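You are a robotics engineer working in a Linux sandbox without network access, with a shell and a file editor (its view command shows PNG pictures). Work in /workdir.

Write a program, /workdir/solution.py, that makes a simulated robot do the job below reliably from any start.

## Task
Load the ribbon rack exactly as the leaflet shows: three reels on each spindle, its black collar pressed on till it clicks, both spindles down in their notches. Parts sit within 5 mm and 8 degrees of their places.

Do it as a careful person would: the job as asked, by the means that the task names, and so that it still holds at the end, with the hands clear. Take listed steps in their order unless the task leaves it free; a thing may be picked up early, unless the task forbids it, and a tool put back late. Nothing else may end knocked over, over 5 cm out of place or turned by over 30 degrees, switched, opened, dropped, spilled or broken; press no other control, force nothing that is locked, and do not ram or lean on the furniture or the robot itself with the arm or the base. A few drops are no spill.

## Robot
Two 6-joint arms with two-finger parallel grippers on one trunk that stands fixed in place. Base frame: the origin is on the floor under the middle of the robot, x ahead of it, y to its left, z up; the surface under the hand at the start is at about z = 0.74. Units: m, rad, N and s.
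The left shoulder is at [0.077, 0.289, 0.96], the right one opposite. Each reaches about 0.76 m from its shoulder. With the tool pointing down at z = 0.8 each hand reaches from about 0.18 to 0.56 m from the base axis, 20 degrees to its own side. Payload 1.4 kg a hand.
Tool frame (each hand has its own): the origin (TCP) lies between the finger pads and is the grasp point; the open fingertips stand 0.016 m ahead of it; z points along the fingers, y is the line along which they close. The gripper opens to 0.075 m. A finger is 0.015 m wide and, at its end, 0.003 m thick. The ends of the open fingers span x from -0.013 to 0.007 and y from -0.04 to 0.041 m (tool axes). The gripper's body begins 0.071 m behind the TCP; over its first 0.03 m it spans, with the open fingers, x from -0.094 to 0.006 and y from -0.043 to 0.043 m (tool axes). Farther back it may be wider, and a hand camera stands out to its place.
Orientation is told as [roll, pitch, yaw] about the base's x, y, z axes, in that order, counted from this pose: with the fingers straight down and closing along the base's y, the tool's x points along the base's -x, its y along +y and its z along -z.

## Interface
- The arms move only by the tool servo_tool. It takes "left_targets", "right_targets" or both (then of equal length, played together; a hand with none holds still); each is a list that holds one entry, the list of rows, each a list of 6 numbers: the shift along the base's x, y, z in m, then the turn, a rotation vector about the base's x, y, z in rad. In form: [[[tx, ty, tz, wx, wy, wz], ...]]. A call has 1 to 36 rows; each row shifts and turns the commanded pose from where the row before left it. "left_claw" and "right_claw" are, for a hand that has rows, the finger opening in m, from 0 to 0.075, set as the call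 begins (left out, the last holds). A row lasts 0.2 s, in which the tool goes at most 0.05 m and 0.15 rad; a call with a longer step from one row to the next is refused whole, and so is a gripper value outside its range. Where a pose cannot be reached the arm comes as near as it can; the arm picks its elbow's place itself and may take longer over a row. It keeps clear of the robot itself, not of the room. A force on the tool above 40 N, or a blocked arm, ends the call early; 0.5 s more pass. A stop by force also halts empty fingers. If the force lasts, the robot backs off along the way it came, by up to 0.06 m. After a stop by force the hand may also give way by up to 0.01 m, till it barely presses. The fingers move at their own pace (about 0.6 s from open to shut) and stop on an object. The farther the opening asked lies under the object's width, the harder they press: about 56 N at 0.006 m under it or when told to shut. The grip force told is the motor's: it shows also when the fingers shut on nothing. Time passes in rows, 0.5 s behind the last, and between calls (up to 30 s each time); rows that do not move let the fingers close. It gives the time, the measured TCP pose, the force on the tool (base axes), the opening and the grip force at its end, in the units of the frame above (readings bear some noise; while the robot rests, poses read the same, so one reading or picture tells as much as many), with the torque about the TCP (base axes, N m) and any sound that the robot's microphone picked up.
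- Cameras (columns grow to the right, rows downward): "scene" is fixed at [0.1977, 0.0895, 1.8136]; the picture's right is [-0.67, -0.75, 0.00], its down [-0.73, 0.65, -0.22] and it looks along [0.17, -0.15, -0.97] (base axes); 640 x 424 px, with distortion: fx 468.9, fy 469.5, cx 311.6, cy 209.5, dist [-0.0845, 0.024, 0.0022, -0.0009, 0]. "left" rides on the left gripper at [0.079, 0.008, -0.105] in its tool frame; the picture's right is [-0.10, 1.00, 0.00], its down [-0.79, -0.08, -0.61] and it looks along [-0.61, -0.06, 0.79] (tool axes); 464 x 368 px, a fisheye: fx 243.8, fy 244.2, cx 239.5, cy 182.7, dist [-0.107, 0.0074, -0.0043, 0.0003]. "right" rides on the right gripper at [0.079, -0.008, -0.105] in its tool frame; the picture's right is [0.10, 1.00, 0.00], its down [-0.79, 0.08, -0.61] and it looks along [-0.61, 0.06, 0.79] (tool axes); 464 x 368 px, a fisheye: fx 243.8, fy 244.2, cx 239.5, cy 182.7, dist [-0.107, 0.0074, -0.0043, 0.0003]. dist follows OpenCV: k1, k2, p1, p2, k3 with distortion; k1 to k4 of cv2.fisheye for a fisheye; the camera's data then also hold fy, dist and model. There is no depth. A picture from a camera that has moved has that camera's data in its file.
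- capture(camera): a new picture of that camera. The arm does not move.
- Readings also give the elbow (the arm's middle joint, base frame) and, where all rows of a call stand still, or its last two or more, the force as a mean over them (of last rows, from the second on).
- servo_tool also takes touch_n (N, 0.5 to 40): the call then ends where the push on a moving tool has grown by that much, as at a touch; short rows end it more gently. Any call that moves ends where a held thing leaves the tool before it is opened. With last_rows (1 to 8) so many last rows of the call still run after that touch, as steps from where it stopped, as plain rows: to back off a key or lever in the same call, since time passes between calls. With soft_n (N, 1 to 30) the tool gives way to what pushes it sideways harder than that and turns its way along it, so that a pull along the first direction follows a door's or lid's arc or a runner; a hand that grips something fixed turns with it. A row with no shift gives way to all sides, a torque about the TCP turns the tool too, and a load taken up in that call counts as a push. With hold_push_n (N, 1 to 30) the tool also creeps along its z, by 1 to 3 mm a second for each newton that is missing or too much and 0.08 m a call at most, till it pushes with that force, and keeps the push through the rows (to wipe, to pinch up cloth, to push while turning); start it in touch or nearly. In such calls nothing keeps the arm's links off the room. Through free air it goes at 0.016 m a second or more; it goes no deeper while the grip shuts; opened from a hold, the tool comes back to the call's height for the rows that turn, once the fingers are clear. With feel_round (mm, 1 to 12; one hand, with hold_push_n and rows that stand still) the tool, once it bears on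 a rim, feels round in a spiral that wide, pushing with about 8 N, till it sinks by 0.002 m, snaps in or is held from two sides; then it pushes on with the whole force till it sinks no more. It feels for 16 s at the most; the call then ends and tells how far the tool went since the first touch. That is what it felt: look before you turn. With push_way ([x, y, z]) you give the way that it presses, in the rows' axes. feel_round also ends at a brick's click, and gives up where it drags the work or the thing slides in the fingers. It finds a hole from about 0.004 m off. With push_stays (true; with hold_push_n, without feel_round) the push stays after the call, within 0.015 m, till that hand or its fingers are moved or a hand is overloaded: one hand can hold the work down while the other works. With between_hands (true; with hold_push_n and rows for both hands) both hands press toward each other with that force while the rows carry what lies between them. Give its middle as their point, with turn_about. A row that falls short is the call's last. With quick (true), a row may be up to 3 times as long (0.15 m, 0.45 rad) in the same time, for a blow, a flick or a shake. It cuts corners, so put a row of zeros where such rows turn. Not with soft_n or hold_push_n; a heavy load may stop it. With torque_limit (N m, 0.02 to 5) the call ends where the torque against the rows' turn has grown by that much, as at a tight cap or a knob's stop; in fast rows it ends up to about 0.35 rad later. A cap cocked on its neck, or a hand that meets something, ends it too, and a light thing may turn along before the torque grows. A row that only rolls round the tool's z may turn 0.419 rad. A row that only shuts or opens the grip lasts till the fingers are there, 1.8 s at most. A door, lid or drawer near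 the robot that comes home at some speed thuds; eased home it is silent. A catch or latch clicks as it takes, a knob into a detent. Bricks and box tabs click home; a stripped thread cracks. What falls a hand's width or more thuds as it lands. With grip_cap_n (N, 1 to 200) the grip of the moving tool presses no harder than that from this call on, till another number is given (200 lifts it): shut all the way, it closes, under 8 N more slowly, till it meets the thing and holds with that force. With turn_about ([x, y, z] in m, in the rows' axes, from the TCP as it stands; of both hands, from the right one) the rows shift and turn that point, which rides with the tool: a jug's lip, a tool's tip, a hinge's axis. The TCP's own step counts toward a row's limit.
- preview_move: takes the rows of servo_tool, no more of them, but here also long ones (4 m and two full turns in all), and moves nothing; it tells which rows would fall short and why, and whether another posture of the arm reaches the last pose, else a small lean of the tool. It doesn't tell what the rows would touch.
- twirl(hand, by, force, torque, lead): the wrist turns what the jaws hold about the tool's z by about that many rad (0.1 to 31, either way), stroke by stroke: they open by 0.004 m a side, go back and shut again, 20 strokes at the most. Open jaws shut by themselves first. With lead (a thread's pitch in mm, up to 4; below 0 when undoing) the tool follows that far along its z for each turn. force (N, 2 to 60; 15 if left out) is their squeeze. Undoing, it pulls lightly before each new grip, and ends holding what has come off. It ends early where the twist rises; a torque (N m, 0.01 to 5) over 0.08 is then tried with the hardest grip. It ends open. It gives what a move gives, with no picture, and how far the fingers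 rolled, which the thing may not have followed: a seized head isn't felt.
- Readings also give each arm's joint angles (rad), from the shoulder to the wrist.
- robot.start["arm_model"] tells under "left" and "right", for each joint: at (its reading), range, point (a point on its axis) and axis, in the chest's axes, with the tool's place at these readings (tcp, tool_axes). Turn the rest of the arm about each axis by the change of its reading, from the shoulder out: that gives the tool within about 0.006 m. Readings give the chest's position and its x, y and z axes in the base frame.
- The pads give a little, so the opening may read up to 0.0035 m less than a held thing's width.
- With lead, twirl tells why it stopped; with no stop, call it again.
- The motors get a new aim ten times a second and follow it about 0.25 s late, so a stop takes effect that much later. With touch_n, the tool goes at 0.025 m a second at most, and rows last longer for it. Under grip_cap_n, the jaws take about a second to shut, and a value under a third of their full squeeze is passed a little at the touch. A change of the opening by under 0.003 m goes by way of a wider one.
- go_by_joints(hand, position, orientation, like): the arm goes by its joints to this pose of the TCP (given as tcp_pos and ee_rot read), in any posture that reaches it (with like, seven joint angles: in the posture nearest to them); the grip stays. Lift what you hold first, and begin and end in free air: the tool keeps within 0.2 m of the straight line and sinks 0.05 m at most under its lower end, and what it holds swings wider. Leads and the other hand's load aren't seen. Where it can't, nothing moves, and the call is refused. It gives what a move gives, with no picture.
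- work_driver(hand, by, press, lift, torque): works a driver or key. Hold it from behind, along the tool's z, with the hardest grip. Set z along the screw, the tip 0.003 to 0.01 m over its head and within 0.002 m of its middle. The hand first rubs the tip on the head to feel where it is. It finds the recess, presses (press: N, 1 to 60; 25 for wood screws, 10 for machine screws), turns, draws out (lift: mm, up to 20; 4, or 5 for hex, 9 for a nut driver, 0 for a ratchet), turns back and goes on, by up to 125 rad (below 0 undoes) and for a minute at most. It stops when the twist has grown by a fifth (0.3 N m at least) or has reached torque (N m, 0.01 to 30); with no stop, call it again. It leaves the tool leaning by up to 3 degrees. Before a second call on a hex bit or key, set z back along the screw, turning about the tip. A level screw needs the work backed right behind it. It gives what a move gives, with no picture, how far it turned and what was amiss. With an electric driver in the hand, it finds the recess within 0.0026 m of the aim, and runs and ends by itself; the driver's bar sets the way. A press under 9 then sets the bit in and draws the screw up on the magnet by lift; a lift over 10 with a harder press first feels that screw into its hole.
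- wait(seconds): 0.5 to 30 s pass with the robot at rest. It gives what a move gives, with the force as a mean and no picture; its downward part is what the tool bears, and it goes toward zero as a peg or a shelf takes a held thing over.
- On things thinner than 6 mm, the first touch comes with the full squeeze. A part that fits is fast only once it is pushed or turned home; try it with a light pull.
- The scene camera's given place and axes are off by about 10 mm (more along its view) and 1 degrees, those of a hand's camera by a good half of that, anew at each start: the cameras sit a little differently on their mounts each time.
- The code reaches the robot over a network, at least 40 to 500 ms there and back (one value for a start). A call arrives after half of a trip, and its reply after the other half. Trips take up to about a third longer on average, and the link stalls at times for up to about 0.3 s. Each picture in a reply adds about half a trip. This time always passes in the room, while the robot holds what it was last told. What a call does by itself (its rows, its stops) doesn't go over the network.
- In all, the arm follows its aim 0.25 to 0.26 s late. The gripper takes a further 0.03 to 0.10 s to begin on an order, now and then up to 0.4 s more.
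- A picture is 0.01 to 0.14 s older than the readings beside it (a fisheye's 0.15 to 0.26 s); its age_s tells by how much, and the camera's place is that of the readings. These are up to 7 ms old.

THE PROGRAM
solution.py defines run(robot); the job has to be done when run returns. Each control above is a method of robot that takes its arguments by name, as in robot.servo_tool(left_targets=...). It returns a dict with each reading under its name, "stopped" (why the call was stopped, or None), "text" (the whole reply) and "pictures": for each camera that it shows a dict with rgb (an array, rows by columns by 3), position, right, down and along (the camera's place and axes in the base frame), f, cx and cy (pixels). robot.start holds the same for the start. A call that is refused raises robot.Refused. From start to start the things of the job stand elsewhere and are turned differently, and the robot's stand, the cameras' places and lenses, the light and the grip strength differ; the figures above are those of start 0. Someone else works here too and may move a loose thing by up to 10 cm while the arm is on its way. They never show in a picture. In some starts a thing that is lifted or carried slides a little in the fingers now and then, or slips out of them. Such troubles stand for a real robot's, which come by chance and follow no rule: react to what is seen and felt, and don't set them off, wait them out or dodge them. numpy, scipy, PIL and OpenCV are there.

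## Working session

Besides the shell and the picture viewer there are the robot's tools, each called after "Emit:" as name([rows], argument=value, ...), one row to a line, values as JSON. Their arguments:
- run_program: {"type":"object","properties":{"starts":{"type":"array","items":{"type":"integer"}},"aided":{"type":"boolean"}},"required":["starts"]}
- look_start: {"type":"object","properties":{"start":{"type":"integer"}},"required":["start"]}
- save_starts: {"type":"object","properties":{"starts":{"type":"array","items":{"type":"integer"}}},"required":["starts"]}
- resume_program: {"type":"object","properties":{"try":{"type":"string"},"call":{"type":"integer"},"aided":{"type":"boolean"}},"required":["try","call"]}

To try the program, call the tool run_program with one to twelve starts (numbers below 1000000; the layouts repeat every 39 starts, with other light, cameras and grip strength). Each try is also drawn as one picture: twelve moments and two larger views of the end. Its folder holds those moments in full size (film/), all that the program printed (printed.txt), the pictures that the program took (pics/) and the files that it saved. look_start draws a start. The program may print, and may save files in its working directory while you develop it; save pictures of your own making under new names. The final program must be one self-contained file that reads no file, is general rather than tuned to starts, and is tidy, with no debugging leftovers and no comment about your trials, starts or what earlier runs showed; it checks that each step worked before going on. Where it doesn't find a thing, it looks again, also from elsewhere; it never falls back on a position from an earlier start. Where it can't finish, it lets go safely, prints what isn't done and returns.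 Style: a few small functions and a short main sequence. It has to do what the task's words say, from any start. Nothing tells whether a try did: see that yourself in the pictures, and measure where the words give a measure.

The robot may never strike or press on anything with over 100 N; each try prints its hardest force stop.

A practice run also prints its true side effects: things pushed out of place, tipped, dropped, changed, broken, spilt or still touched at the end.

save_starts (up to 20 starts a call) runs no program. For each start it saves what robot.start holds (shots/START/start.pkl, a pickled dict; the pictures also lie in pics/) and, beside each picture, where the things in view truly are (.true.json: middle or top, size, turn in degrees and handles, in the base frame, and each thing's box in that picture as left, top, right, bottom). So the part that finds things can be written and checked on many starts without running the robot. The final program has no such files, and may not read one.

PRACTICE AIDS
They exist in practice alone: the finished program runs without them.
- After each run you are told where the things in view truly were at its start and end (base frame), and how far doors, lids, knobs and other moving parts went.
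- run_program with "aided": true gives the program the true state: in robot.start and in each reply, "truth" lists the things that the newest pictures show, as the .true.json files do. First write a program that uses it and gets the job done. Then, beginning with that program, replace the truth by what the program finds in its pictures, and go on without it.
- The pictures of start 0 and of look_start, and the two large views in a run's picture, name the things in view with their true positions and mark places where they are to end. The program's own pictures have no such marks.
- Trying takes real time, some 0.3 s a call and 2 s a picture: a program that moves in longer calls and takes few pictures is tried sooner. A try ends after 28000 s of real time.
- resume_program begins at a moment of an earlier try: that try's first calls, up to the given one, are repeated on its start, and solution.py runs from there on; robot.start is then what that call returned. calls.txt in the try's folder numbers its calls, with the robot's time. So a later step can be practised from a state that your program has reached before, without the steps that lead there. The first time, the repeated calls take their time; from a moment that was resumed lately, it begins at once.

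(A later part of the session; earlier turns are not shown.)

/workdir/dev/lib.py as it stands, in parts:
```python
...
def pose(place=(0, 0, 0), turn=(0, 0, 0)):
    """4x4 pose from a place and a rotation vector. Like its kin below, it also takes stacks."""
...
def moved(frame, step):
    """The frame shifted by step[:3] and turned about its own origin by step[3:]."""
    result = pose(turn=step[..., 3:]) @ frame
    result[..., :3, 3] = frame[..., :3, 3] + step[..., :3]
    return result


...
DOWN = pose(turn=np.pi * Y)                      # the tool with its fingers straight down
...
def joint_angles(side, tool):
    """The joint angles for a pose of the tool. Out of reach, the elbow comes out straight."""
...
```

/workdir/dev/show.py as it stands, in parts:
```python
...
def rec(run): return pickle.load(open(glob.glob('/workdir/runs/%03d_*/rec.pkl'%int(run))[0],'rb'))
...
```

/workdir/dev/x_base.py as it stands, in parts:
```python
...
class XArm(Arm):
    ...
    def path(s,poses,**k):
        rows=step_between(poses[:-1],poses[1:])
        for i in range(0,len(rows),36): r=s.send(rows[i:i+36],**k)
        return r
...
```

```bash
cd /workdir && cat dev/x_base.py dev/x5.py dev/rec.py dev/fake.py dev/show.py dev/build.py dev/common.py; ls runs
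```

```text
import sys; sys.path.insert(0,'/workdir/dev')
from rec import recorded
np.set_printoptions(precision=1,suppress=True,linewidth=200)
U=np.repeat([1e3,1/DEG],3)
def hand(place,yaw=0,tilt=0): return pose(place,yaw*DEG*Z)@pose(turn=-tilt*DEG*Y)@DOWN
class XCell:
    def __init__(s,robot):
        s.robot,s.state=robot,robot.start
        s.board=find_board([View(p) for p in s.state['pictures'].values()])
        s.arms={n:XArm(s,n) for n in ('left','right')}
        t=s.state.get('truth')
        if t:
            t=t['things'] if isinstance(t,dict) else t
            b=[x for x in t if 'rack' in x['name']][0]
            s.tb=pose(np.r_[b['centre'][:2],.749],(b['yaw']+90)*DEG*Z)@pose(-.02*X); s.t0=t
    def true(s,name,k=0):
        x=[x for x in s.t0 if name in x['name']][k]; return apply(inverse(s.tb),x['centre'])
class XArm(Arm):
    def __init__(s,cell,name):
        Arm.__init__(s,cell,name); s.cmd=s.reading; s.pics=[]
    def send(s,rows,claw=None,say='',**k):
        if claw is not None: k[s.name+'_claw']=claw
        s.cell.state=r=s.cell.robot.servo_tool(**{s.name+'_targets':[np.array(rows).tolist()]},**k)
        for row in rows: s.cmd=moved(s.cmd,np.array(row,float))
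        if say or r['stopped']: print(len(s.cell.robot.calls),say,'at',s.tool[:3,3]*1e3,'lag',step_between(s.reading,s.cmd)*U,'F',s.sensor('ft_force'),'op %.1f'%(s.sensor('opening')*1e3),s.sensor('gripper_force'),'STOP '+r['stopped'] if r['stopped'] else '',{k:v for k,v in r.items() if 'sound' in k})
        return r
    def path(s,poses,**k):
        rows=step_between(poses[:-1],poses[1:])
        for i in range(0,len(rows),36): r=s.send(rows[i:i+36],**k)
        return r
    def travel(s,goal,**k):
        q=s.solve(goal); assert leeway(q)>0.02,q
        qs=np.linspace(s.joints,q,200); P=chain(s.side,qs)[0]; st=step_between(P[:-1],P[1:])
        n=int(np.maximum(norm(st[:,:3])/.04,norm(st[:,3:])/.13).max()*200)+1
        return s.path(chain(s.side,np.linspace(s.joints,q,n+1))[0],**k)
    def glide(s,goal,pace=.02,**k):
        q=s.solve(goal); assert leeway(q)>0.02,q
        st=step_between(s.reading,chain(s.side,q)[0]); n=int(max(norm(st[:3])/pace,norm(st[3:])/.1))+1
        return s.send([st/n]*n,**k)
    def settle(s,goal,tol=.0005,n=6,say=False):
        for i in range(n):
            e=step_between(s.tool,goal)
            if say: print('   settle',e*U)
            if norm(e[:3])<tol: break
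            s.glide(goal)
    def grip(s,w,**k): return s.send([np.zeros(6)],claw=w,**k)
    def picture(s):
        s.cell.state=s.cell.robot.wait(seconds=0.5)
        return s.cell.robot.capture(camera=s.name)['pictures'][s.name]
    def look(s,solids=[],rough=False,pic=None,say=True):
        v=View(pic or s.picture()); v.pose=s.mount; mask_gripper(v,s.sensor('opening')); t0=s.tool; v.pose=t0@s.mount
        ok=localise(v,solids,rough or not s.lessons)
        if ok: s.learn(v.pose@inverse(s.mount))
        if say: print(len(s.cell.robot.calls),'look',ok,v.quality,'change',step_between(t0,s.tool)*U)
        s.cell.robot.notes.append(dict(call=len(s.cell.robot.calls),cam=s.name,pose=v.pose,mount=s.mount,ok=ok))
        return v
    def calibrate(s,poses):
        s.travel(poses[0]); p=s.picture()
        m=true_mount([p,s.cell.robot.start['pictures'][s.name]],s.mount); print('mount',step_between(s.mount,m)*U); s.mount=m
        s.look(pic=p)
        for g in poses[1:]: s.travel(g); s.look()
def overlay(v,part,frame,solids=[],sc=3,half=90):
    im=cv2.resize(np.clip(v.rgb*1.3,0,255).astype(np.uint8),None,fx=sc,fy=sc,interpolation=cv2.INTER_CUBIC)
    m=np.vstack([placed_marks(pl,outline_marks(k,apply(inverse(pl),v.eye))) for k,pl in part.pieces(frame)]); m=m[v.sees(m[:,0],solids+part.solids(frame))]
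    for p in v.project(m[:,0]): cv2.circle(im,tuple(np.round((p+.5)*sc-.5).astype(int).tolist()),1,(0,255,0),-1)
    c=((v.project(apply(frame,part.height/2*Z)[None])[0])*sc).astype(int)
    im=cv2.copyMakeBorder(im,*[half*sc*2]*4,cv2.BORDER_CONSTANT); c=np.clip(c+half*sc*2,half*sc,[im.shape[1]-half*sc,im.shape[0]-half*sc])
    return im[c[1]-half*sc:c[1]+half*sc,c[0]-half*sc:c[0]+half*sc].copy()
def noted(d,call):
    n=[x for x in d['notes'] if x['call']==call][0]; v=View(d['calls'][call-1][2]['pictures'][n['cam']])
    st=[c[2] for c in d['calls'][:call] if c[0]!='capture'][-1]
    v.pose=n['mount']; mask_gripper(v,st[n['cam']+'_opening']); v.pose=n['pose']; v.tool=n['pose']@inverse(n['mount']); return v
import time
class Cell:
    def __init__(s,robot):
        s.robot,s.state=robot,robot.start
        s.board=find_board([View(p) for p in s.state['pictures'].values()])
        s.arms={n:Arm(s,n) for n in ('left','right')}
        t=s.state['truth']; t=t['things'] if isinstance(t,dict) else t
        b=[x for x in t if 'rack' in x['name']][0]
        s.tb=pose(np.r_[b['centre'][:2],.749],(b['yaw']+90)*DEG*Z)@pose(-.02*X)
        s.parts=[]
        for x in t:
            w=x['name'].split()
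            if w[-1] in('reel','collar','spindle'):
                p=Part(w[0] if w[-1]=='reel' else w[-1],np.eye(4)); p.pose=pose(apply(inverse(s.tb),x['centre']),x['tilt']*DEG*Y)@pose(-p.height/2*Z); s.parts.append(p)
        s.fixed=RACK+[hull(np.array([(x,y,z) for y in (-.4,.4) for x,z in ((.19,-.01),(.33,.26),(.45,-.01))]))]+placed(inverse(s.board),[hull(mesh((-.2,.168),(-.46,.46),(.8,.865)))])
    def solids(s,without=(),fixed=True): return (s.fixed if fixed else [])+[x for p in s.parts if p not in without for x in p.solids()]
    def part(s,name,k=0): return [p for p in s.parts if p.name==name][k]
def N(c): return len(c.robot.calls)
def look(A):
    t0=A.tool; v=A.look(); print(N(A.cell),'look',v.quality,step_between(t0,A.tool)*U)
    A.cell.robot.notes.append(dict(call=N(A.cell),cam=A.name,pose=v.pose,mount=A.mount)); return v
def lag(A): return A.cell.board[:3,:3].T@(A.aim-A.reading)[:3,3]
def steer(A,goal,push=None,gain=.7):
    e=step_between(A.tool,goal)[:3]*gain
    if push is not None: e[2]=-push-lag(A)[2]
    A.command([pose(A.cell.board[:3,:3]@e/2)@A.aim,pose(A.cell.board[:3,:3]@e)@A.aim])
def remeasure(A,v):
    p=A.held; p.pose=A.tool@A.hold
    p.pose,q=p.measure([v],A.cell.solids([p]),[.003,.003,.003,.05,.05,.01]); A.hold=inverse(A.tool)@p.pose; print('   held %.2f'%q,A.hold[:3,3]*1e3,A.hold[:3,2]*57.3)
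def pick(A,p,goal,rise=RISE,force=30):
    c=A.cell; G,base=grip_choices(p); t0=time.time()
    a=stance_costs(A,p,p.pose,G,c.solids([p])); b=stance_costs(A,p,goal,G,c.solids([p]+([c.sp] if p.kind!='spindle' else [])),rise)
    tot=a+(b.min(1)+base)[:,None]; i,j=np.unravel_index(tot.argmin(),tot.shape); print('pick',p.name,i,j,'cost %.2f'%tot[i,j],'t %.1f'%(time.time()-t0)); assert tot[i,j]<99
    A.grip(grip_style(p)[3]); A.travel(A.solve(standoff(p.pose@G[i,j],.055)))
    v=look(A); f,q=p.measure([v],c.solids([p]),[.005,.005,.001,.02,.02,.01]); print('  found %.2f'%q,step_between(p.pose,f)*U); assert q>.35; p.pose=f
    g=p.pose@G[i,j]; A.glide(standoff(g,.02)); A.glide(g,.008)
    for k in range(4):
        if norm(step_between(A.tool,g)[:3])<.0015: break
        steer(A,g,gain=1)
    A.grip(0,force); A.held,A.hold=p,inverse(A.tool)@p.pose; print('  gripped',A.sensor('opening'),step_between(A.tool,g)*U)
    A.glide(pose(RISE*Z)@A.tool); remeasure(A,look(A))
def bring(A,goal,top):
    c=A.cell; p=A.held; G=YAWS@inverse(A.hold)
    b=stance_costs(A,p,goal,G,c.solids([p]+([c.sp] if p.kind!='spindle' else [])),top+.025-goal[2,3]); print('  place cost %.2f'%b.min()); assert b.min()<99
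    f=goal@YAWS[b.argmin()]; f[2,3]=top+.025
    A.travel(A.solve(f@inverse(A.hold))); v=look(A); remeasure(A,v); return f,v
def foot(A): return (A.tool@A.hold)[:3,3]
def sounds(A): return {k:v for k,v in A.cell.state.items() if not k.startswith(('left','right','chest')) and k not in('stopped','text','time','truth','pictures','stops so far')}
def rep(A,f,tag=''): print(N(A.cell),'   ',tag,(foot(A)-f[:3,3]*[1,1,0])*1e3,'lag',lag(A)*1e3,'F',A.sensor('ft_force'),sounds(A))
def sink(A,f,level,rims,n=60):
    """stepwise descent; shuttles where it bears"""
    stuck=0
    for k in range(n):
        z=foot(A)[2]
        if z<level: return True
        near=[r for r in rims if -.003<z-r<.007]
        above=[z-r-.004 for r in rims if z-r>=.007]
        g=f@inverse(A.hold); before=z
        if lag(A)[2]<-.0065:
            stuck+=1
            d=pose(turn=stuck*2.4*Z)[:3,0]*(.003+.0005*min(stuck,4)); a=A.aim
            A.command([pose(d*s)@a for s in (.5,1,1,.66,.33,0,-.33,-.66,-1,-1,-.66,-.33,0)]); rep(A,f,'shuttle')
        else:
            step=.002 if near else min(above+[z-level+.001,.02])
            steer(A,g,push=min(-lag(A)[2]+step,.008+(0 if near else step))); rep(A,f)
    return False
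def release(A):
    p=A.held; A.glide(A.tool); A.grip(grip_style(p)[3]); A.held=None; A.glide(standoff(A.tool,.055))
def main(robot):
    c=Cell(robot); R,L=c.arms['right'],c.arms['left']
    L.travel(L.solve(hand((-.17,.45,.23),10,0)))
    R.travel(R.solve(hand((-.1,-.28,.2),0,0))); R.mount=true_mount([R.picture(),robot.start['pictures']['right']],R.mount); look(R)
    R.travel(R.solve(hand((0,-.15,.17),30,15))); look(R)
    sp=c.sp=c.part('spindle'); S=pose(SOCKETS[0]+.001*Z)
    pick(R,sp,S,.045); f,v=bring(R,S,.019); print(sink(R,f,.003,[.019])); release(R); sp.pose=S
    for k,p in enumerate([c.part('red'),c.part('blue'),c.part('pink'),c.part('collar',0)]):
        level=max(.052,.0315+.022*k); goal=pose(SOCKETS[0]+level*Z)
        pick(R,p,goal,.1535-level,force=30 if k<3 else 200); f,v=bring(R,goal,.1285)
        fr,q=sp.measure([v],c.solids([sp]),[.0005,.0005,.0005,.01,.01,.01],(4,2)); tip=apply(fr,.1275*Z); print('  tip %.2f'%q,(tip-SOCKETS[0])*1e3); f[:2,3]=tip[:2]
        if k==3: break
        print(sink(R,f,level+.002,[.1285,.098])); release(R); c.parts.remove(p); sp.load.append(p)
    print('COLLAR at call',N(c))
    more(c,R,f,sp)
def more(c,R,f,sp):
    print(sink(R,f,.105,[.1285],40)); look(R)
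run=recorded(main)
"""dev only: records every reply; replays the first calls of an earlier run when resuming."""
import pickle, json, os, traceback, time
class Rec:
    def __init__(s, robot):
        s.robot=robot; s.Refused=robot.Refused; s.calls=[]; s.old=[]; s.start=robot.start; s.notes=[]; s.offline=False
        if robot.start.get('time',0)>0.5 and os.path.exists('/workdir/dev/replay.json'):
            c=json.load(open('/workdir/dev/replay.json')); d=pickle.load(open('/workdir/runs/'+c['from']+'/rec.pkl','rb'))
            s.start=d['start']; s.old=d['calls'][:c['calls']]
    def __getattr__(s,name):
        def call(**k):
            n=len(s.calls)
            if n<len(s.old):
                assert s.old[n][0]==name,(n,name,s.old[n][0])
                s.calls.append(s.old[n]); return s.old[n][2]
            r=getattr(s.robot,name)(**k); s.calls.append((name,k,r)); return r
        return call
    def dump(s): pickle.dump(dict(start=s.start,calls=s.calls,notes=s.notes),open('rec.pkl','wb'))
def recorded(main):
    def run(robot):
        r=Rec(robot)
        try: main(r)
        except Exception: traceback.print_exc(file=__import__('sys').stdout)
        finally: r.dump()
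    return run
"""offline: replay recorded calls then stop at the first live call"""
import pickle,sys,glob,json,importlib.util,os
run,n=int(sys.argv[1]),int(sys.argv[2]) if len(sys.argv)>2 else 10**6
d=glob.glob('/workdir/runs/%03d_*'%run)[0]
R=pickle.load(open(d+'/rec.pkl','rb'))
class Stop(BaseException): pass
class Fake:
    Refused=RuntimeError
    def __init__(s): s.start=R['start']; s.k=0
    def __getattr__(s,name):
        def call(**k):
            if s.k>=min(n,len(R['calls'])): print('END OF RECORD at',s.k,name); raise Stop
            c=R['calls'][s.k]; s.k+=1
            if c[0]!=name: print('DIVERGED at',s.k,name,c[0]); raise Stop
            return c[2]
        return call
os.makedirs('/tmp/fake',exist_ok=True); os.chdir('/tmp/fake')
spec=importlib.util.spec_from_file_location('solution','/workdir/solution.py'); m=importlib.util.module_from_spec(spec); spec.loader.exec_module(m)
try: m.run(Fake())
except Stop: pass
"""show.py run scale cols call[:x0,y0,x1,y1] ... -> view/m.png"""
import sys,pickle,glob,cv2,numpy as np
def rec(run): return pickle.load(open(glob.glob('/workdir/runs/%03d_*/rec.pkl'%int(run))[0],'rb'))
def tile(ims,cols,name='m.png'):
    h=max(i.shape[0] for i in ims); w=max(i.shape[1] for i in ims)
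    ims=[cv2.copyMakeBorder(i,0,h-i.shape[0],0,w-i.shape[1],cv2.BORDER_CONSTANT) for i in ims]
    while len(ims)%cols: ims.append(ims[0]*0)
    cv2.imwrite('/workdir/view/'+name,np.vstack([np.hstack(ims[i:i+cols]) for i in range(0,len(ims),cols)])[...,::-1])
if __name__=='__main__':
    d=rec(sys.argv[1]); sc=float(sys.argv[2]); ims=[]; A=sys.argv[4:]
    caps=[i+1 for i,c in enumerate(d['calls']) if c[0]=='capture']
    if len(A)==1 and '-' in A[0]: a,b=map(int,A[0].split('-')); A=[str(c) for c in caps if a<=c<=b]
    for a in A:
        n,_,c=a.partition(':'); n=min(caps,key=lambda k:abs(k-int(n)))
        cam,p=list(d['calls'][n-1][2]['pictures'].items())[0]; im=p['rgb']
        if c: c=list(map(int,c.split(','))); im=im[c[1]:c[3],c[0]:c[2]]
        im=cv2.resize(im,None,fx=sc,fy=sc,interpolation=cv2.INTER_CUBIC if sc>=1 else cv2.INTER_AREA)
        cv2.putText(im,'%d %s'%(n,cam),(3,14),0,0.5,(255,255,0),1); ims.append(im)
    tile(ims,int(sys.argv[3]))
import glob,sys
src=''.join(open(f).read() for f in sorted(glob.glob('/workdir/src/[0-9]*.py')))
open('/workdir/dev/lib.py','w').write(src)
if len(sys.argv)>1:
    extra='' if sys.argv[1]=='final' else '\n\n'+''.join(open('/workdir/dev/'+a).read() for a in sys.argv[1:])
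    open('/workdir/solution.py','w').write(src.rstrip('\n')+'\n'+extra)
import pickle, json, numpy as np, cv2
def load(s):
    d=pickle.load(open(f'/workdir/shots/{s}/start.pkl','rb'))
    things={}
    T=[]
    for c in ('scene','left','right'):
        for t in json.load(open(f'/workdir/shots/{s}/pics/000_{c}.true.json'))['things']:
            key=(t['name'],tuple(t['centre']))
            if key not in things: things[key]=t; T.append(t)
    return d,T
def save(name,rgb): cv2.imwrite('/workdir/view/'+name,rgb[...,::-1])
003_start0
004_start0
005_start9
006_start0
007_start0
008_start0
009_start0
010_start0
011_start0
012_start0
```

View /workdir/start0/pics/000_scene.png

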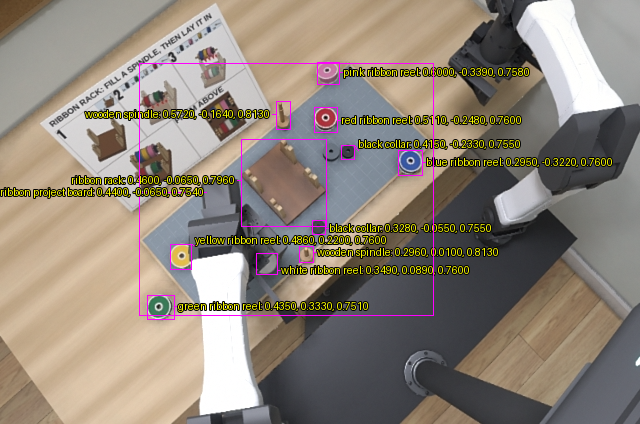

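```bash
cd /workdir && python3 dev/build.py && cat > dev/t_lag.py <<'E'
import sys; sys.path.insert(0,'/workdir/dev')
from lib import *
from show import rec
np.set_printoptions(precision=1,suppress=True,linewidth=200)
d=rec(sys.argv[1])
def rd(s): return pose(s['right_tcp_pos'],Rotation.from_euler('xyz',s['right_ee_rot']).as_rotvec())@DOWN
aim=rd(d['start']); q0=joint_angles(-1,aim); c0=q0
a,b=int(sys.argv[2]),int(sys.argv[3])
for i,(n,k,r) in enumerate(d['calls'],1):
    if n!='servo_tool' or 'right_targets' not in k: continue
    for row in k['right_targets'][0]: aim=moved(aim,np.array(row))
    if r['stopped']: aim=rd(r)
    q=joint_angles(-1,rd(r)); c=joint_angles(-1,aim)
    if a<=i<=b: print(i,'t %.1f'%r['time'],len(k['right_targets'][0]),'dc',(c-c0)*1e3,'dq',(q-q0)*1e3,'lag',(c-q)*1e3)
    q0,c0=q,c
E
python3 dev/t_lag.py 11 1 75; sed -n 1,60p runs/011_start0/printed.txt | cut -c1-170
```

```text
2 t 7.5 5 dc [ 411.8  174.9   35.7 -198.2   -6.4  384.8] dq [ 408.7  160.6   42.  -198.    -3.7  383.7] lag [ 3.1 14.2 -6.3 -0.3 -2.7  1.1]
5 t 11.6 6 dc [ 354.3  170.7 -121.6 -267.6  -98.7  -81.3] dq [ 357.   182.7 -124.  -269.8  -92.2  -75.9] lag [ 0.5  2.2 -4.   1.9 -9.2 -4.4]
7 t 15.8 1 dc [0. 0. 0. 0. 0. 0.] dq [-1.8  1.7 -1.1 -4.5 -4.5 -5.4] lag [ 2.3  0.5 -2.9  6.4 -4.7  1.1]
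8 t 20.1 13 dc [  48.4  479.7 -619.6   30.9   76.   298.4] dq [  51.1  484.8 -636.4   53.8   69.5  299.4] lag [ -0.5  -4.6  13.8 -16.5   1.8   0.1]
10 t 22.1 3 dc [ -4.8  47.6  46.9 -94.5  -3.9   0.1] dq [ -1.6  44.2  40.  -97.2  -1.7  -0.7] lag [ -3.7  -1.2  20.7 -13.7  -0.5   0.9]
11 t 23.5 3 dc [  0.1  33.3  16.5 -49.9   0.    0.1] dq [ -2.6  24.5  35.3 -62.8  -0.1  -0.6] lag [-0.9  7.5  1.9 -0.7 -0.3  1.7]
12 t 24.6 2 dc [ -0.8  -3.1  23.3 -20.2  -0.3  -0.7] dq [ -0.7   2.1  17.1 -12.2  -0.5  -0.5] lag [-1.1  2.4  8.1 -8.8 -0.1  1.4]
13 t 26.7 1 dc [0. 0. 0. 0. 0. 0.] dq [ 1.9  1.3  4.3 -5.7  3.3  3.7] lag [-3.   1.1  3.8 -3.1 -3.4 -2.3]
14 t 28.1 3 dc [   3.   -22.  -104.4  124.6    3.3    2.3] dq [ -0.4  -9.5 -95.8 121.3  -0.8  -0.2] lag [  0.4 -11.4  -4.8   0.2   0.8   0.2]
16 t 34.7 17 dc [  -1.7 -584.4  934.3 -354.2   10.9   -5.2] dq [   3.2 -601.2  925.5 -346.8   12.7   -1.1] lag [-4.6  5.4  4.1 -7.2 -1.1 -4. ]
18 t 36.5 2 dc [ -1.6  38.1  32.5 -70.5  -0.5  -1.5] dq [ -2.4  36.5  35.2 -68.6  -0.3  -0.3] lag [-3.8  7.   1.4 -9.2 -1.3 -5.1]
19 t 37.7 2 dc [  0.1  13.7   5.1 -18.8   0.    0.1] dq [ -2.3  15.8   3.5 -20.3  -0.7  -2.2] lag [-1.4  4.9  3.  -7.7 -0.6 -2.9]
20 t 38.9 2 dc [ 1.6  2.8  4.8 -7.6  0.5  1.5] dq [ 2.2  1.9  3.3 -7.2  0.2  0.2] lag [-2.   5.8  4.4 -8.  -0.2 -1.5]
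21 t 40.0 2 dc [-0.   2.2  5.8 -8.  -0.  -0. ] dq [ 0.4  2.5  4.  -6.4  0.1  0.4] lag [-2.4  5.5  6.2 -9.6 -0.3 -1.9]
22 t 41.2 2 dc [-0.3  2.6  5.2 -7.8 -0.1 -0.3] dq [-2.  -0.3  1.2 -2.9  0.1 -0. ] lag [ -0.7   8.4  10.2 -14.4  -0.5  -2.2]
23 t 42.3 2 dc [ 1.2  1.9  6.3 -8.2  0.4  1.1] dq [ 3.2 -0.3  0.4 -0.1 -0.3 -0.7] lag [ -2.7  10.5  16.1 -22.5   0.1  -0.3]
24 t 45.7 13 dc [0. 0. 0. 0. 0. 0.] dq [ -0.3  -4.4   7.2 -11.8   0.6   0.5] lag [ -2.4  14.9   8.9 -10.7  -0.4  -0.8]
25 t 49.0 13 dc [0. 0. 0. 0. 0. 0.] dq [-1.   1.7 -0.5 -0.1  1.9 -0. ] lag [ -1.4  13.2   9.4 -10.5  -2.4  -0.8]
26 t 52.4 13 dc [0. 0. 0. 0. 0. 0.] dq [-0.5 -3.8  6.  -6.4 -4.4 -1.5] lag [-0.8 17.   3.4 -4.2  2.   0.7]
27 t 55.7 13 dc [0. 0. 0. 0. 0. 0.] dq [ -0.3   5.8 -10.    9.2  -0.6  -1.2] lag [ -0.5  11.1  13.5 -13.4   2.6   1.9]
28 t 59.0 13 dc [0. 0. 0. 0. 0. 0.] dq [ 4.7 -4.3  8.5 -9.1  6.5  3.4] lag [-5.2 15.4  4.9 -4.3 -3.8 -1.5]
29 t 62.4 13 dc [0. 0. 0. 0. 0. 0.] dq [ -6.4  -0.5  -0.8   1.  -11.8  -5.1] lag [ 1.2 15.9  5.8 -5.4  8.   3.5]
30 t 65.8 13 dc [0. 0. 0. 0. 0. 0.] dq [ 2.8  4.4 -8.2  7.2 12.5  4.5] lag [ -1.6  11.5  14.  -12.5  -4.5  -1. ]
31 t 69.1 13 dc [0. 0. 0. 0. 0. 0.] dq [  1.5  -5.2  10.8 -12.7  -0.2   1.3] lag [-3.1 16.7  3.2  0.2 -4.3 -2.3]
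32 t 72.5 13 dc [0. 0. 0. 0. 0. 0.] dq [ -1.3   9.2 -16.8  16.5  -1.8  -1.1] lag [ -1.8   7.5  19.9 -16.3  -2.5  -1.2]
33 t 75.8 13 dc [0. 0. 0. 0. 0. 0.] dq [ 1.4 -3.2  5.3 -5.   3.9  2.2] lag [ -3.2  10.7  14.6 -11.4  -6.4  -3.4]
34 t 79.2 13 dc [0. 0. 0. 0. 0. 0.] dq [ -2.2  -3.6   7.7  -8.4 -10.6  -4.9] lag [-1.  14.3  7.  -3.   4.2  1.5]
35 t 82.5 13 dc [0. 0. 0. 0. 0. 0.] dq [ -0.3   6.2 -10.7   9.5   2.1   0.8] lag [ -0.8   8.1  17.7 -12.6   2.1   0.7]
36 t 85.8 13 dc [0. 0. 0. 0. 0. 0.] dq [  2.2  -9.5  16.9 -17.2   5.1   1.9] lag [-3.  17.6  0.8  4.7 -3.  -1.2]
37 t 89.2 13 dc [0. 0. 0. 0. 0. 0.] dq [-1.8  4.4 -8.7  9.2 -4.5 -0.7] lag [-1.2 13.2  9.5 -4.5  1.4 -0.5]
38 t 92.6 13 dc [0. 0. 0. 0. 0. 0.] dq [ 2.8  2.3 -3.5  3.5  8.9  2.7] lag [-4.  11.  13.  -8.  -7.4 -3.2]
39 t 96.0 13 dc [0. 0. 0. 0. 0. 0.] dq [ -0.8  -7.7  13.7 -15.1  -2.6   0. ] lag [-3.2 18.7 -0.7  7.1 -4.9 -3.2]
40 t 99.3 13 dc [0. 0. 0. 0. 0. 0.] dq [ -1.1   9.4 -15.7  15.3  -1.1  -1.8] lag [-2.1  9.3 15.  -8.2 -3.8 -1.4]
41 t 102.6 13 dc [0. 0. 0. 0. 0. 0.] dq [ -0.6  -6.3  11.7 -12.3   0.1  -0.7] lag [-1.5 15.6  3.3  4.1 -3.8 -0.7]
42 t 106.0 13 dc [0. 0. 0. 0. 0. 0.] dq [ -1.9   3.7  -6.5   6.5 -10.5  -3.6] lag [ 0.4 12.   9.8 -2.4  6.6  2.9]
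43 t 109.3 13 dc [0. 0. 0. 0. 0. 0.] dq [ 2.5  5.4 -9.6  9.4  8.7  5.2] lag [ -2.1   6.6  19.4 -11.8  -2.   -2.3]
44 t 112.7 13 dc [0. 0. 0. 0. 0. 0.] dq [ -0.8 -11.6  20.8 -22.1  -1.1  -1.9] lag [-1.2 18.2 -1.4 10.3 -0.9 -0.5]
45 t 116.0 13 dc [0. 0. 0. 0. 0. 0.] dq [  0.3  10.8 -19.9  20.1  -2.7  -0.5] lag [-1.6  7.5 18.5 -9.8  1.7  0. ]
46 t 119.3 13 dc [0. 0. 0. 0. 0. 0.] dq [ 0.5 -2.   4.8 -5.5  7.6  1.4] lag [-2.1  9.5 13.7 -4.3 -5.9 -1.4]
47 t 122.7 13 dc [0. 0. 0. 0. 0. 0.] dq [  0.2  -8.8  14.5 -14.9  -4.9  -0.8] lag [-2.4 18.3 -0.7 10.6 -1.  -0.6]
48 t 126.0 13 dc [0. 0. 0. 0. 0. 0.] dq [ -1.1  10.2 -17.6  17.4  -0.4   0.1] lag [-1.3  8.1 16.8 -6.8 -0.6 -0.7]
49 t 129.4 13 dc [0. 0. 0. 0. 0. 0.] dq [-2.5 -5.2  9.6 -9.4  0.  -0.5] lag [ 1.1 13.2  7.3  2.6 -0.6 -0.2]
50 t 132.8 13 dc [0. 0. 0. 0. 0. 0.] dq [ 2.1  0.8 -1.6  0.7 -2.3 -0.9] lag [-0.9 12.4  8.9  1.9  1.7  0.7]
51 t 136.1 13 dc [0. 0. 0. 0. 0. 0.] dq [ 1.3  3.8 -7.3  6.7  7.7  2.2] lag [-2.3  8.7 16.1 -4.8 -6.  -1.5]
52 t 139.5 13 dc [0. 0. 0. 0. 0. 0.] dq [ -0.   -8.4  16.3 -18.   -1.6  -0.2] lag [-2.2 17.  -0.2 13.1 -4.4 -1.3]
53 t 142.8 13 dc [0. 0. 0. 0. 0. 0.] dq [ -0.4   8.5 -16.1  16.5  -3.5  -0.3] lag [-1.8  8.6 16.  -3.4 -0.9 -1.1]
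54 t 146.2 13 dc [0. 0. 0. 0. 0. 0.] dq [ 2.2 -1.6  3.5 -3.7  7.8  2. ] lag [-4.  10.2 12.4  0.3 -8.7 -3.1]
55 t 149.5 13 dc [0. 0. 0. 0. 0. 0.] dq [ -2.8  -3.7   6.4  -7.1 -10.5  -4.5] lag [-1.2 13.8  6.   7.4  1.8  1.4]
56 t 152.8 13 dc [0. 0. 0. 0. 0. 0.] dq [ -0.9   6.3 -11.5  11.2   1.2   1.1] lag [-0.3  7.5 17.5 -3.9  0.6  0.3]
57 t 156.2 13 dc [0. 0. 0. 0. 0. 0.] dq [ -0.2  -9.   16.6 -16.6  -0.7  -0.3] lag [-0.1 16.6  0.9 12.8  1.3  0.6]
58 t 159.6 13 dc [0. 0. 0. 0. 0. 0.] dq [  2.6   6.5 -12.   12.5   1.3   1.6] lag [-2.8 10.1 12.9  0.3  0.  -1. ]
59 t 162.9 13 dc [0. 0. 0. 0. 0. 0.] dq [-0.4  0.4 -0.6  0.4  4.2  0.5] lag [-2.3  9.7 13.5 -0.2 -4.2 -1.5]
60 t 166.2 13 dc [0. 0. 0. 0. 0. 0.] dq [ 0.7 -4.3  8.3 -9.1 -0.6  0.6] lag [-3.  14.   5.2  8.9 -3.6 -2.1]
61 t 169.6 13 dc [0. 0. 0. 0. 0. 0.] dq [  1.    6.3 -11.   10.7  -0.2   0.1] lag [-4.1  7.8 16.2 -1.8 -3.4 -2.3]
62 t 172.9 13 dc [0. 0. 0. 0. 0. 0.] dq [ -1.1  -9.6  16.7 -17.1   0.7   0.7] lag [-3.  17.3 -0.5 15.3 -4.1 -2.9]
63 t 176.3 13 dc [0. 0. 0. 0. 0. 0.] dq [-1.4  4.  -6.7  6.6 -5.4 -3.1] lag [-1.6 13.3  6.2  8.7  1.3  0.2]
64 t 179.6 13 dc [0. 0. 0. 0. 0. 0.] dq [ 1.3  5.4 -9.6  9.5  7.6  2.2] lag [-2.9  7.9 15.8 -0.7 -6.3 -2.1]
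65 t 183.0 13 dc [0. 0. 0. 0. 0. 0.] dq [  1.7  -7.1  12.4 -12.3   0.9   1.5] lag [-4.6 15.   3.4 11.6 -7.2 -3.5]
66 t 186.4 13 dc [0. 0. 0. 0. 0. 0.] dq [  0.2   9.6 -16.5  15.8  -4.   -1.6] lag [-4.8  5.4 19.9 -4.2 -3.2 -2. ]
67 t 189.7 13 dc [0. 0. 0. 0. 0. 0.] dq [-0.7 -3.4  6.7 -7.1  5.6  1.1] lag [-4.1  8.8 13.2  2.9 -8.8 -3.1]
68 t 193.1 13 dc [0. 0. 0. 0. 0. 0.] dq [-3.  -3.2  5.5 -5.6 -8.9 -2.9] lag [-1.1 12.   7.6  8.5  0.1 -0.3]
69 t 196.7 13 dc [0. 0. 0. 0. 0. 0.] dq [ -0.4   5.3 -10.2  10.    0.7  -0.3] lag [-0.7  6.8 17.8 -1.5 -0.6  0. ]
70 t 200.0 13 dc [0. 0. 0. 0. 0. 0.] dq [  1.1  -6.8  12.4 -12.6   0.7   0.9] lag [-1.8 13.6  5.4 11.2 -1.2 -0.9]
71 t 203.3 13 dc [0. 0. 0. 0. 0. 0.] dq [-1.9  3.7 -6.7  6.9 -5.5 -3.6] lag [ 0.1  9.8 12.1  4.3  4.3  2.6]
72 t 206.7 13 dc [0. 0. 0. 0. 0. 0.] dq [ 4.4  0.3 -0.7  0.8 13.2  6. ] lag [-4.3  9.5 12.8  3.5 -9.  -3.3]
73 t 210.1 13 dc [0. 0. 0. 0. 0. 0.] dq [  1.3  -5.3  10.5 -11.4  -3.6   0.2] lag [-5.6 14.8  2.3 14.9 -5.3 -3.5]
74 t 213.4 13 dc [0. 0. 0. 0. 0. 0.] dq [ -2.8   6.5 -13.8  14.3  -0.9  -1.6] lag [-2.8  8.3 16.1  0.6 -4.4 -2. ]
75 t 216.8 13 dc [0. 0. 0. 0. 0. 0.] dq [ 3.1 -2.6  6.6 -6.8  6.2  2.9] lag [ -5.9  10.9   9.5   7.4 -10.6  -4.8]
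4 look (np.int64(634), 841) [ 7.3 -8.3 -0.6 -1.3 -1.5  4.4]
6 look (np.int64(830), 1079) [-0.4 -2.8 -0.3 -0.1  0.3 -0.2]
pick spindle 10 1 cost 0.13 t 2.4
9 look (np.int64(470), 595) [-1.2  1.5 -1.3 -0.  -0.2  0.2]
  found 0.80 [-0.2 -0.  -0.6  0.2 -0.1 -0. ]
  gripped 0.0091 [ 1.  -0.5  2.9  0.1  0.1  0. ]
15 look (np.int64(473), 554) [-0.3  0.1 -1.1 -0.1  0.   0. ]
   held 0.62 [19.4  1.  71.1] [-20.2  -0.8 -53.6]
  place cost 0.04
17 look (np.int64(849), 1092) [-0.3 -1.1  0.6  0.  -0.1 -0.2]
   held 0.75 [20.1  0.3 69.4] [-19.7  -0.1 -53.8]
18      [-0.6 -1.  28.7] lag [ 1.2 -1.2 -2.6] F [ 0.1 -0.8  0.7] {}
19      [ 1.5 -1.4 22.7] lag [ 0.3 -0.5 -2.3] F [4.1 1.7 0.4] {}
20      [ 1.8 -0.4 21.5] lag [-0.2 -0.9 -3. ] F [ 0.2 -0.7  0.6] {}
21      [ 1.6 -0.3 19.8] lag [-0.4 -1.1 -3.3] F [-0.1  0.6  2.5] {}
22      [ 2.2 -1.  19.7] lag [-1.2 -0.6 -5.2] F [5.7 1.2 3.4] {}
23      [ 1.8  0.2 19.7] lag [-1.5 -1.4 -7.2] F [1.5 0.8 4.7] {}
24     shuttle [ 3.2  0.4 20. ] lag [-2.3 -1.4 -7.4] F [2.3 1.1 4.3] {}
25     shuttle [ 3.4 -0.5 19.5] lag [-2.4 -0.7 -6.9] F [-2.1 -0.4  3.7] {}
26     shuttle [ 3.3  0.2 19.6] lag [-2.2 -1.1 -7. ] F [-3.7 -1.4  2.9] {}
27     shuttle [ 3.7  0.3 19.7] lag [-2.9 -1.2 -7.1] F [ 1.8 -0.5  4.4] {}
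28     shuttle [ 3.5  0.8 19.5] lag [-2.3 -2.  -6.8] F [-9.3 -3.7  3.2] {}
29     shuttle [ 3.6  0.8 19.8] lag [-2.6 -1.3 -7.2] F [-1.7 -1.4  2.3] {}
30     shuttle [ 4.5 -0.6 20. ] lag [-3.4 -0.7 -7.4] F [3.3 1.7 3.8] {}
31     shuttle [ 4.6  0.2 19.7] lag [-3.1 -1.3 -7. ] F [-2.8 -0.5  3.1] {}
32     shuttle [ 4.9  0.1 19.9] lag [-4.1 -1.3 -7.3] F [3.1 1.5 4.4] {}
33     shuttle [ 4.9 -0.2 19.9] lag [-3.8 -1.2 -7.3] F [2.1 0.3 3.4] {}
34     shuttle [ 4.5  1.1 19.6] lag [-3.3 -1.8 -7. ] F [-5.3 -1.6  3. ] {}
35     shuttle [ 5.1  0.7 19.7] lag [-4.2 -1.6 -7.1] F [2.  0.7 4.7] {}
36     shuttle [ 5.1  0.5 19.6] lag [-3.4 -1.5 -6.9] F [-3.1 -0.9  2.3] {}
37     shuttle [ 5.1  0.8 19.8] lag [-3.8 -1.6 -7.2] F [0.5 0.4 3.2] {}
38     shuttle [ 5.2 -0.  19.8] lag [-4.  -1.4 -7.1] F [-0.8  0.9  3.4] {}
39     shuttle [ 5.4  0.3 19.8] lag [-3.6 -1.4 -7. ] F [-3.5 -0.9  2.5] {}
40     shuttle [ 5.7  0.1 19.6] lag [-4.5 -1.3 -7. ] F [1.3 0.2 3.4] {}
41     shuttle [ 5.8 -0.2 19.5] lag [-4.  -0.9 -6.8] F [-2.6  0.1  3.1] {}
42     shuttle [ 5.5  1.3 19.5] lag [-4.2 -1.8 -6.9] F [-1.2 -1.   2.3] {}
43     shuttle [ 5.8  0.6 19.6] lag [-4.8 -1.7 -7. ] F [2.  0.1 4.2] {}
44     shuttle [ 6.   0.5 19.6] lag [-4.1 -1.3 -6.8] F [-2.9  0.   2.8] {}
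45     shuttle [ 6.1  1.2 19.8] lag [-5.  -2.1 -7.2] F [2.1 0.1 4.1] {}
46     shuttle [ 6.5 -0.2 19.6] lag [-5.1 -1.1 -6.9] F [-2.1  0.3  3.1] {}
47     shuttle [ 6.3  1.  19.8] lag [-4.3 -1.8 -7. ] F [-1.7 -1.   2.1] {}
48     shuttle [ 6.6  0.7 19.7] lag [-5.3 -1.7 -7.1] F [2.4 0.1 3.9] {}
49     shuttle [ 6.6 -0.3 19.6] lag [-4.9 -0.6 -6.9] F [-8.  -1.2  2.4] {}
50     shuttle [ 6.6  1.1 19.7] lag [-5.  -1.8 -7. ] F [-1.5 -0.5  1.9] {}
51     shuttle [ 7.2  0.  19.9] lag [-5.7 -1.2 -7.2] F [2.2 1.5 3.5] {}
52     shuttle [ 7.3  0.4 19.6] lag [-5.1 -1.4 -6.8] F [-2.4 -0.9  2.3] {}
53     shuttle [ 7.3  1.1 19.9] lag [-5.8 -1.9 -7.2] F [2.8 0.9 3.7] {}
54     shuttle [ 7.4  0.2 19.8] lag [-5.7 -1.5 -7. ] F [0.1 1.2 2.3] {}
55     shuttle [ 7.3  1.3 19.7] lag [-5.4 -2.  -7. ] F [-0.4  0.3  2.5] {}
56     shuttle [ 7.7  0.8 19.9] lag [-6.2 -1.6 -7.2] F [2.4 0.5 4.5] {}
57     shuttle [ 7.4  0.8 19.7] lag [-5.3 -1.5 -6.9] F [-3.2 -1.   2. ] {}
58     shuttle [ 7.2  1.7 19.8] lag [-5.6 -2.4 -7.1] F [2.8 0.8 2.2] {}
59     shuttle [ 7.6  0.6 19.8] lag [-5.9 -1.6 -7.1] F [-1.   0.1  2.8] {}
60     shuttle [ 7.5  1.1 19.7] lag [-5.5 -1.9 -6.9] F [-3.9 -0.7  2.9] {}
61     shuttle [ 7.6  1.6 19.7] lag [-6.  -2.5 -7. ] F [2.2 0.8 3.4] {}
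62     shuttle [ 7.7  1.  19.7] lag [-5.4 -1.9 -6.9] F [-2.2 -0.7  1.1] {}
63     shuttle [ 7.6  1.5 19.7] lag [-5.7 -2.1 -6.9] F [ 0.1 -0.7  2.4] {}
64     shuttle [ 8.1  0.5 19.7] lag [-6.4 -1.6 -7. ] F [2.9 1.  3.5] {}
65     shuttle [ 7.8  1.  19.7] lag [-5.6 -2.  -6.9] F [-2.9 -1.   2.1] {}
66     shuttle [ 7.9  2.  19.7] lag [-6.4 -2.9 -7. ] F [6.  1.7 4. ] {}
```

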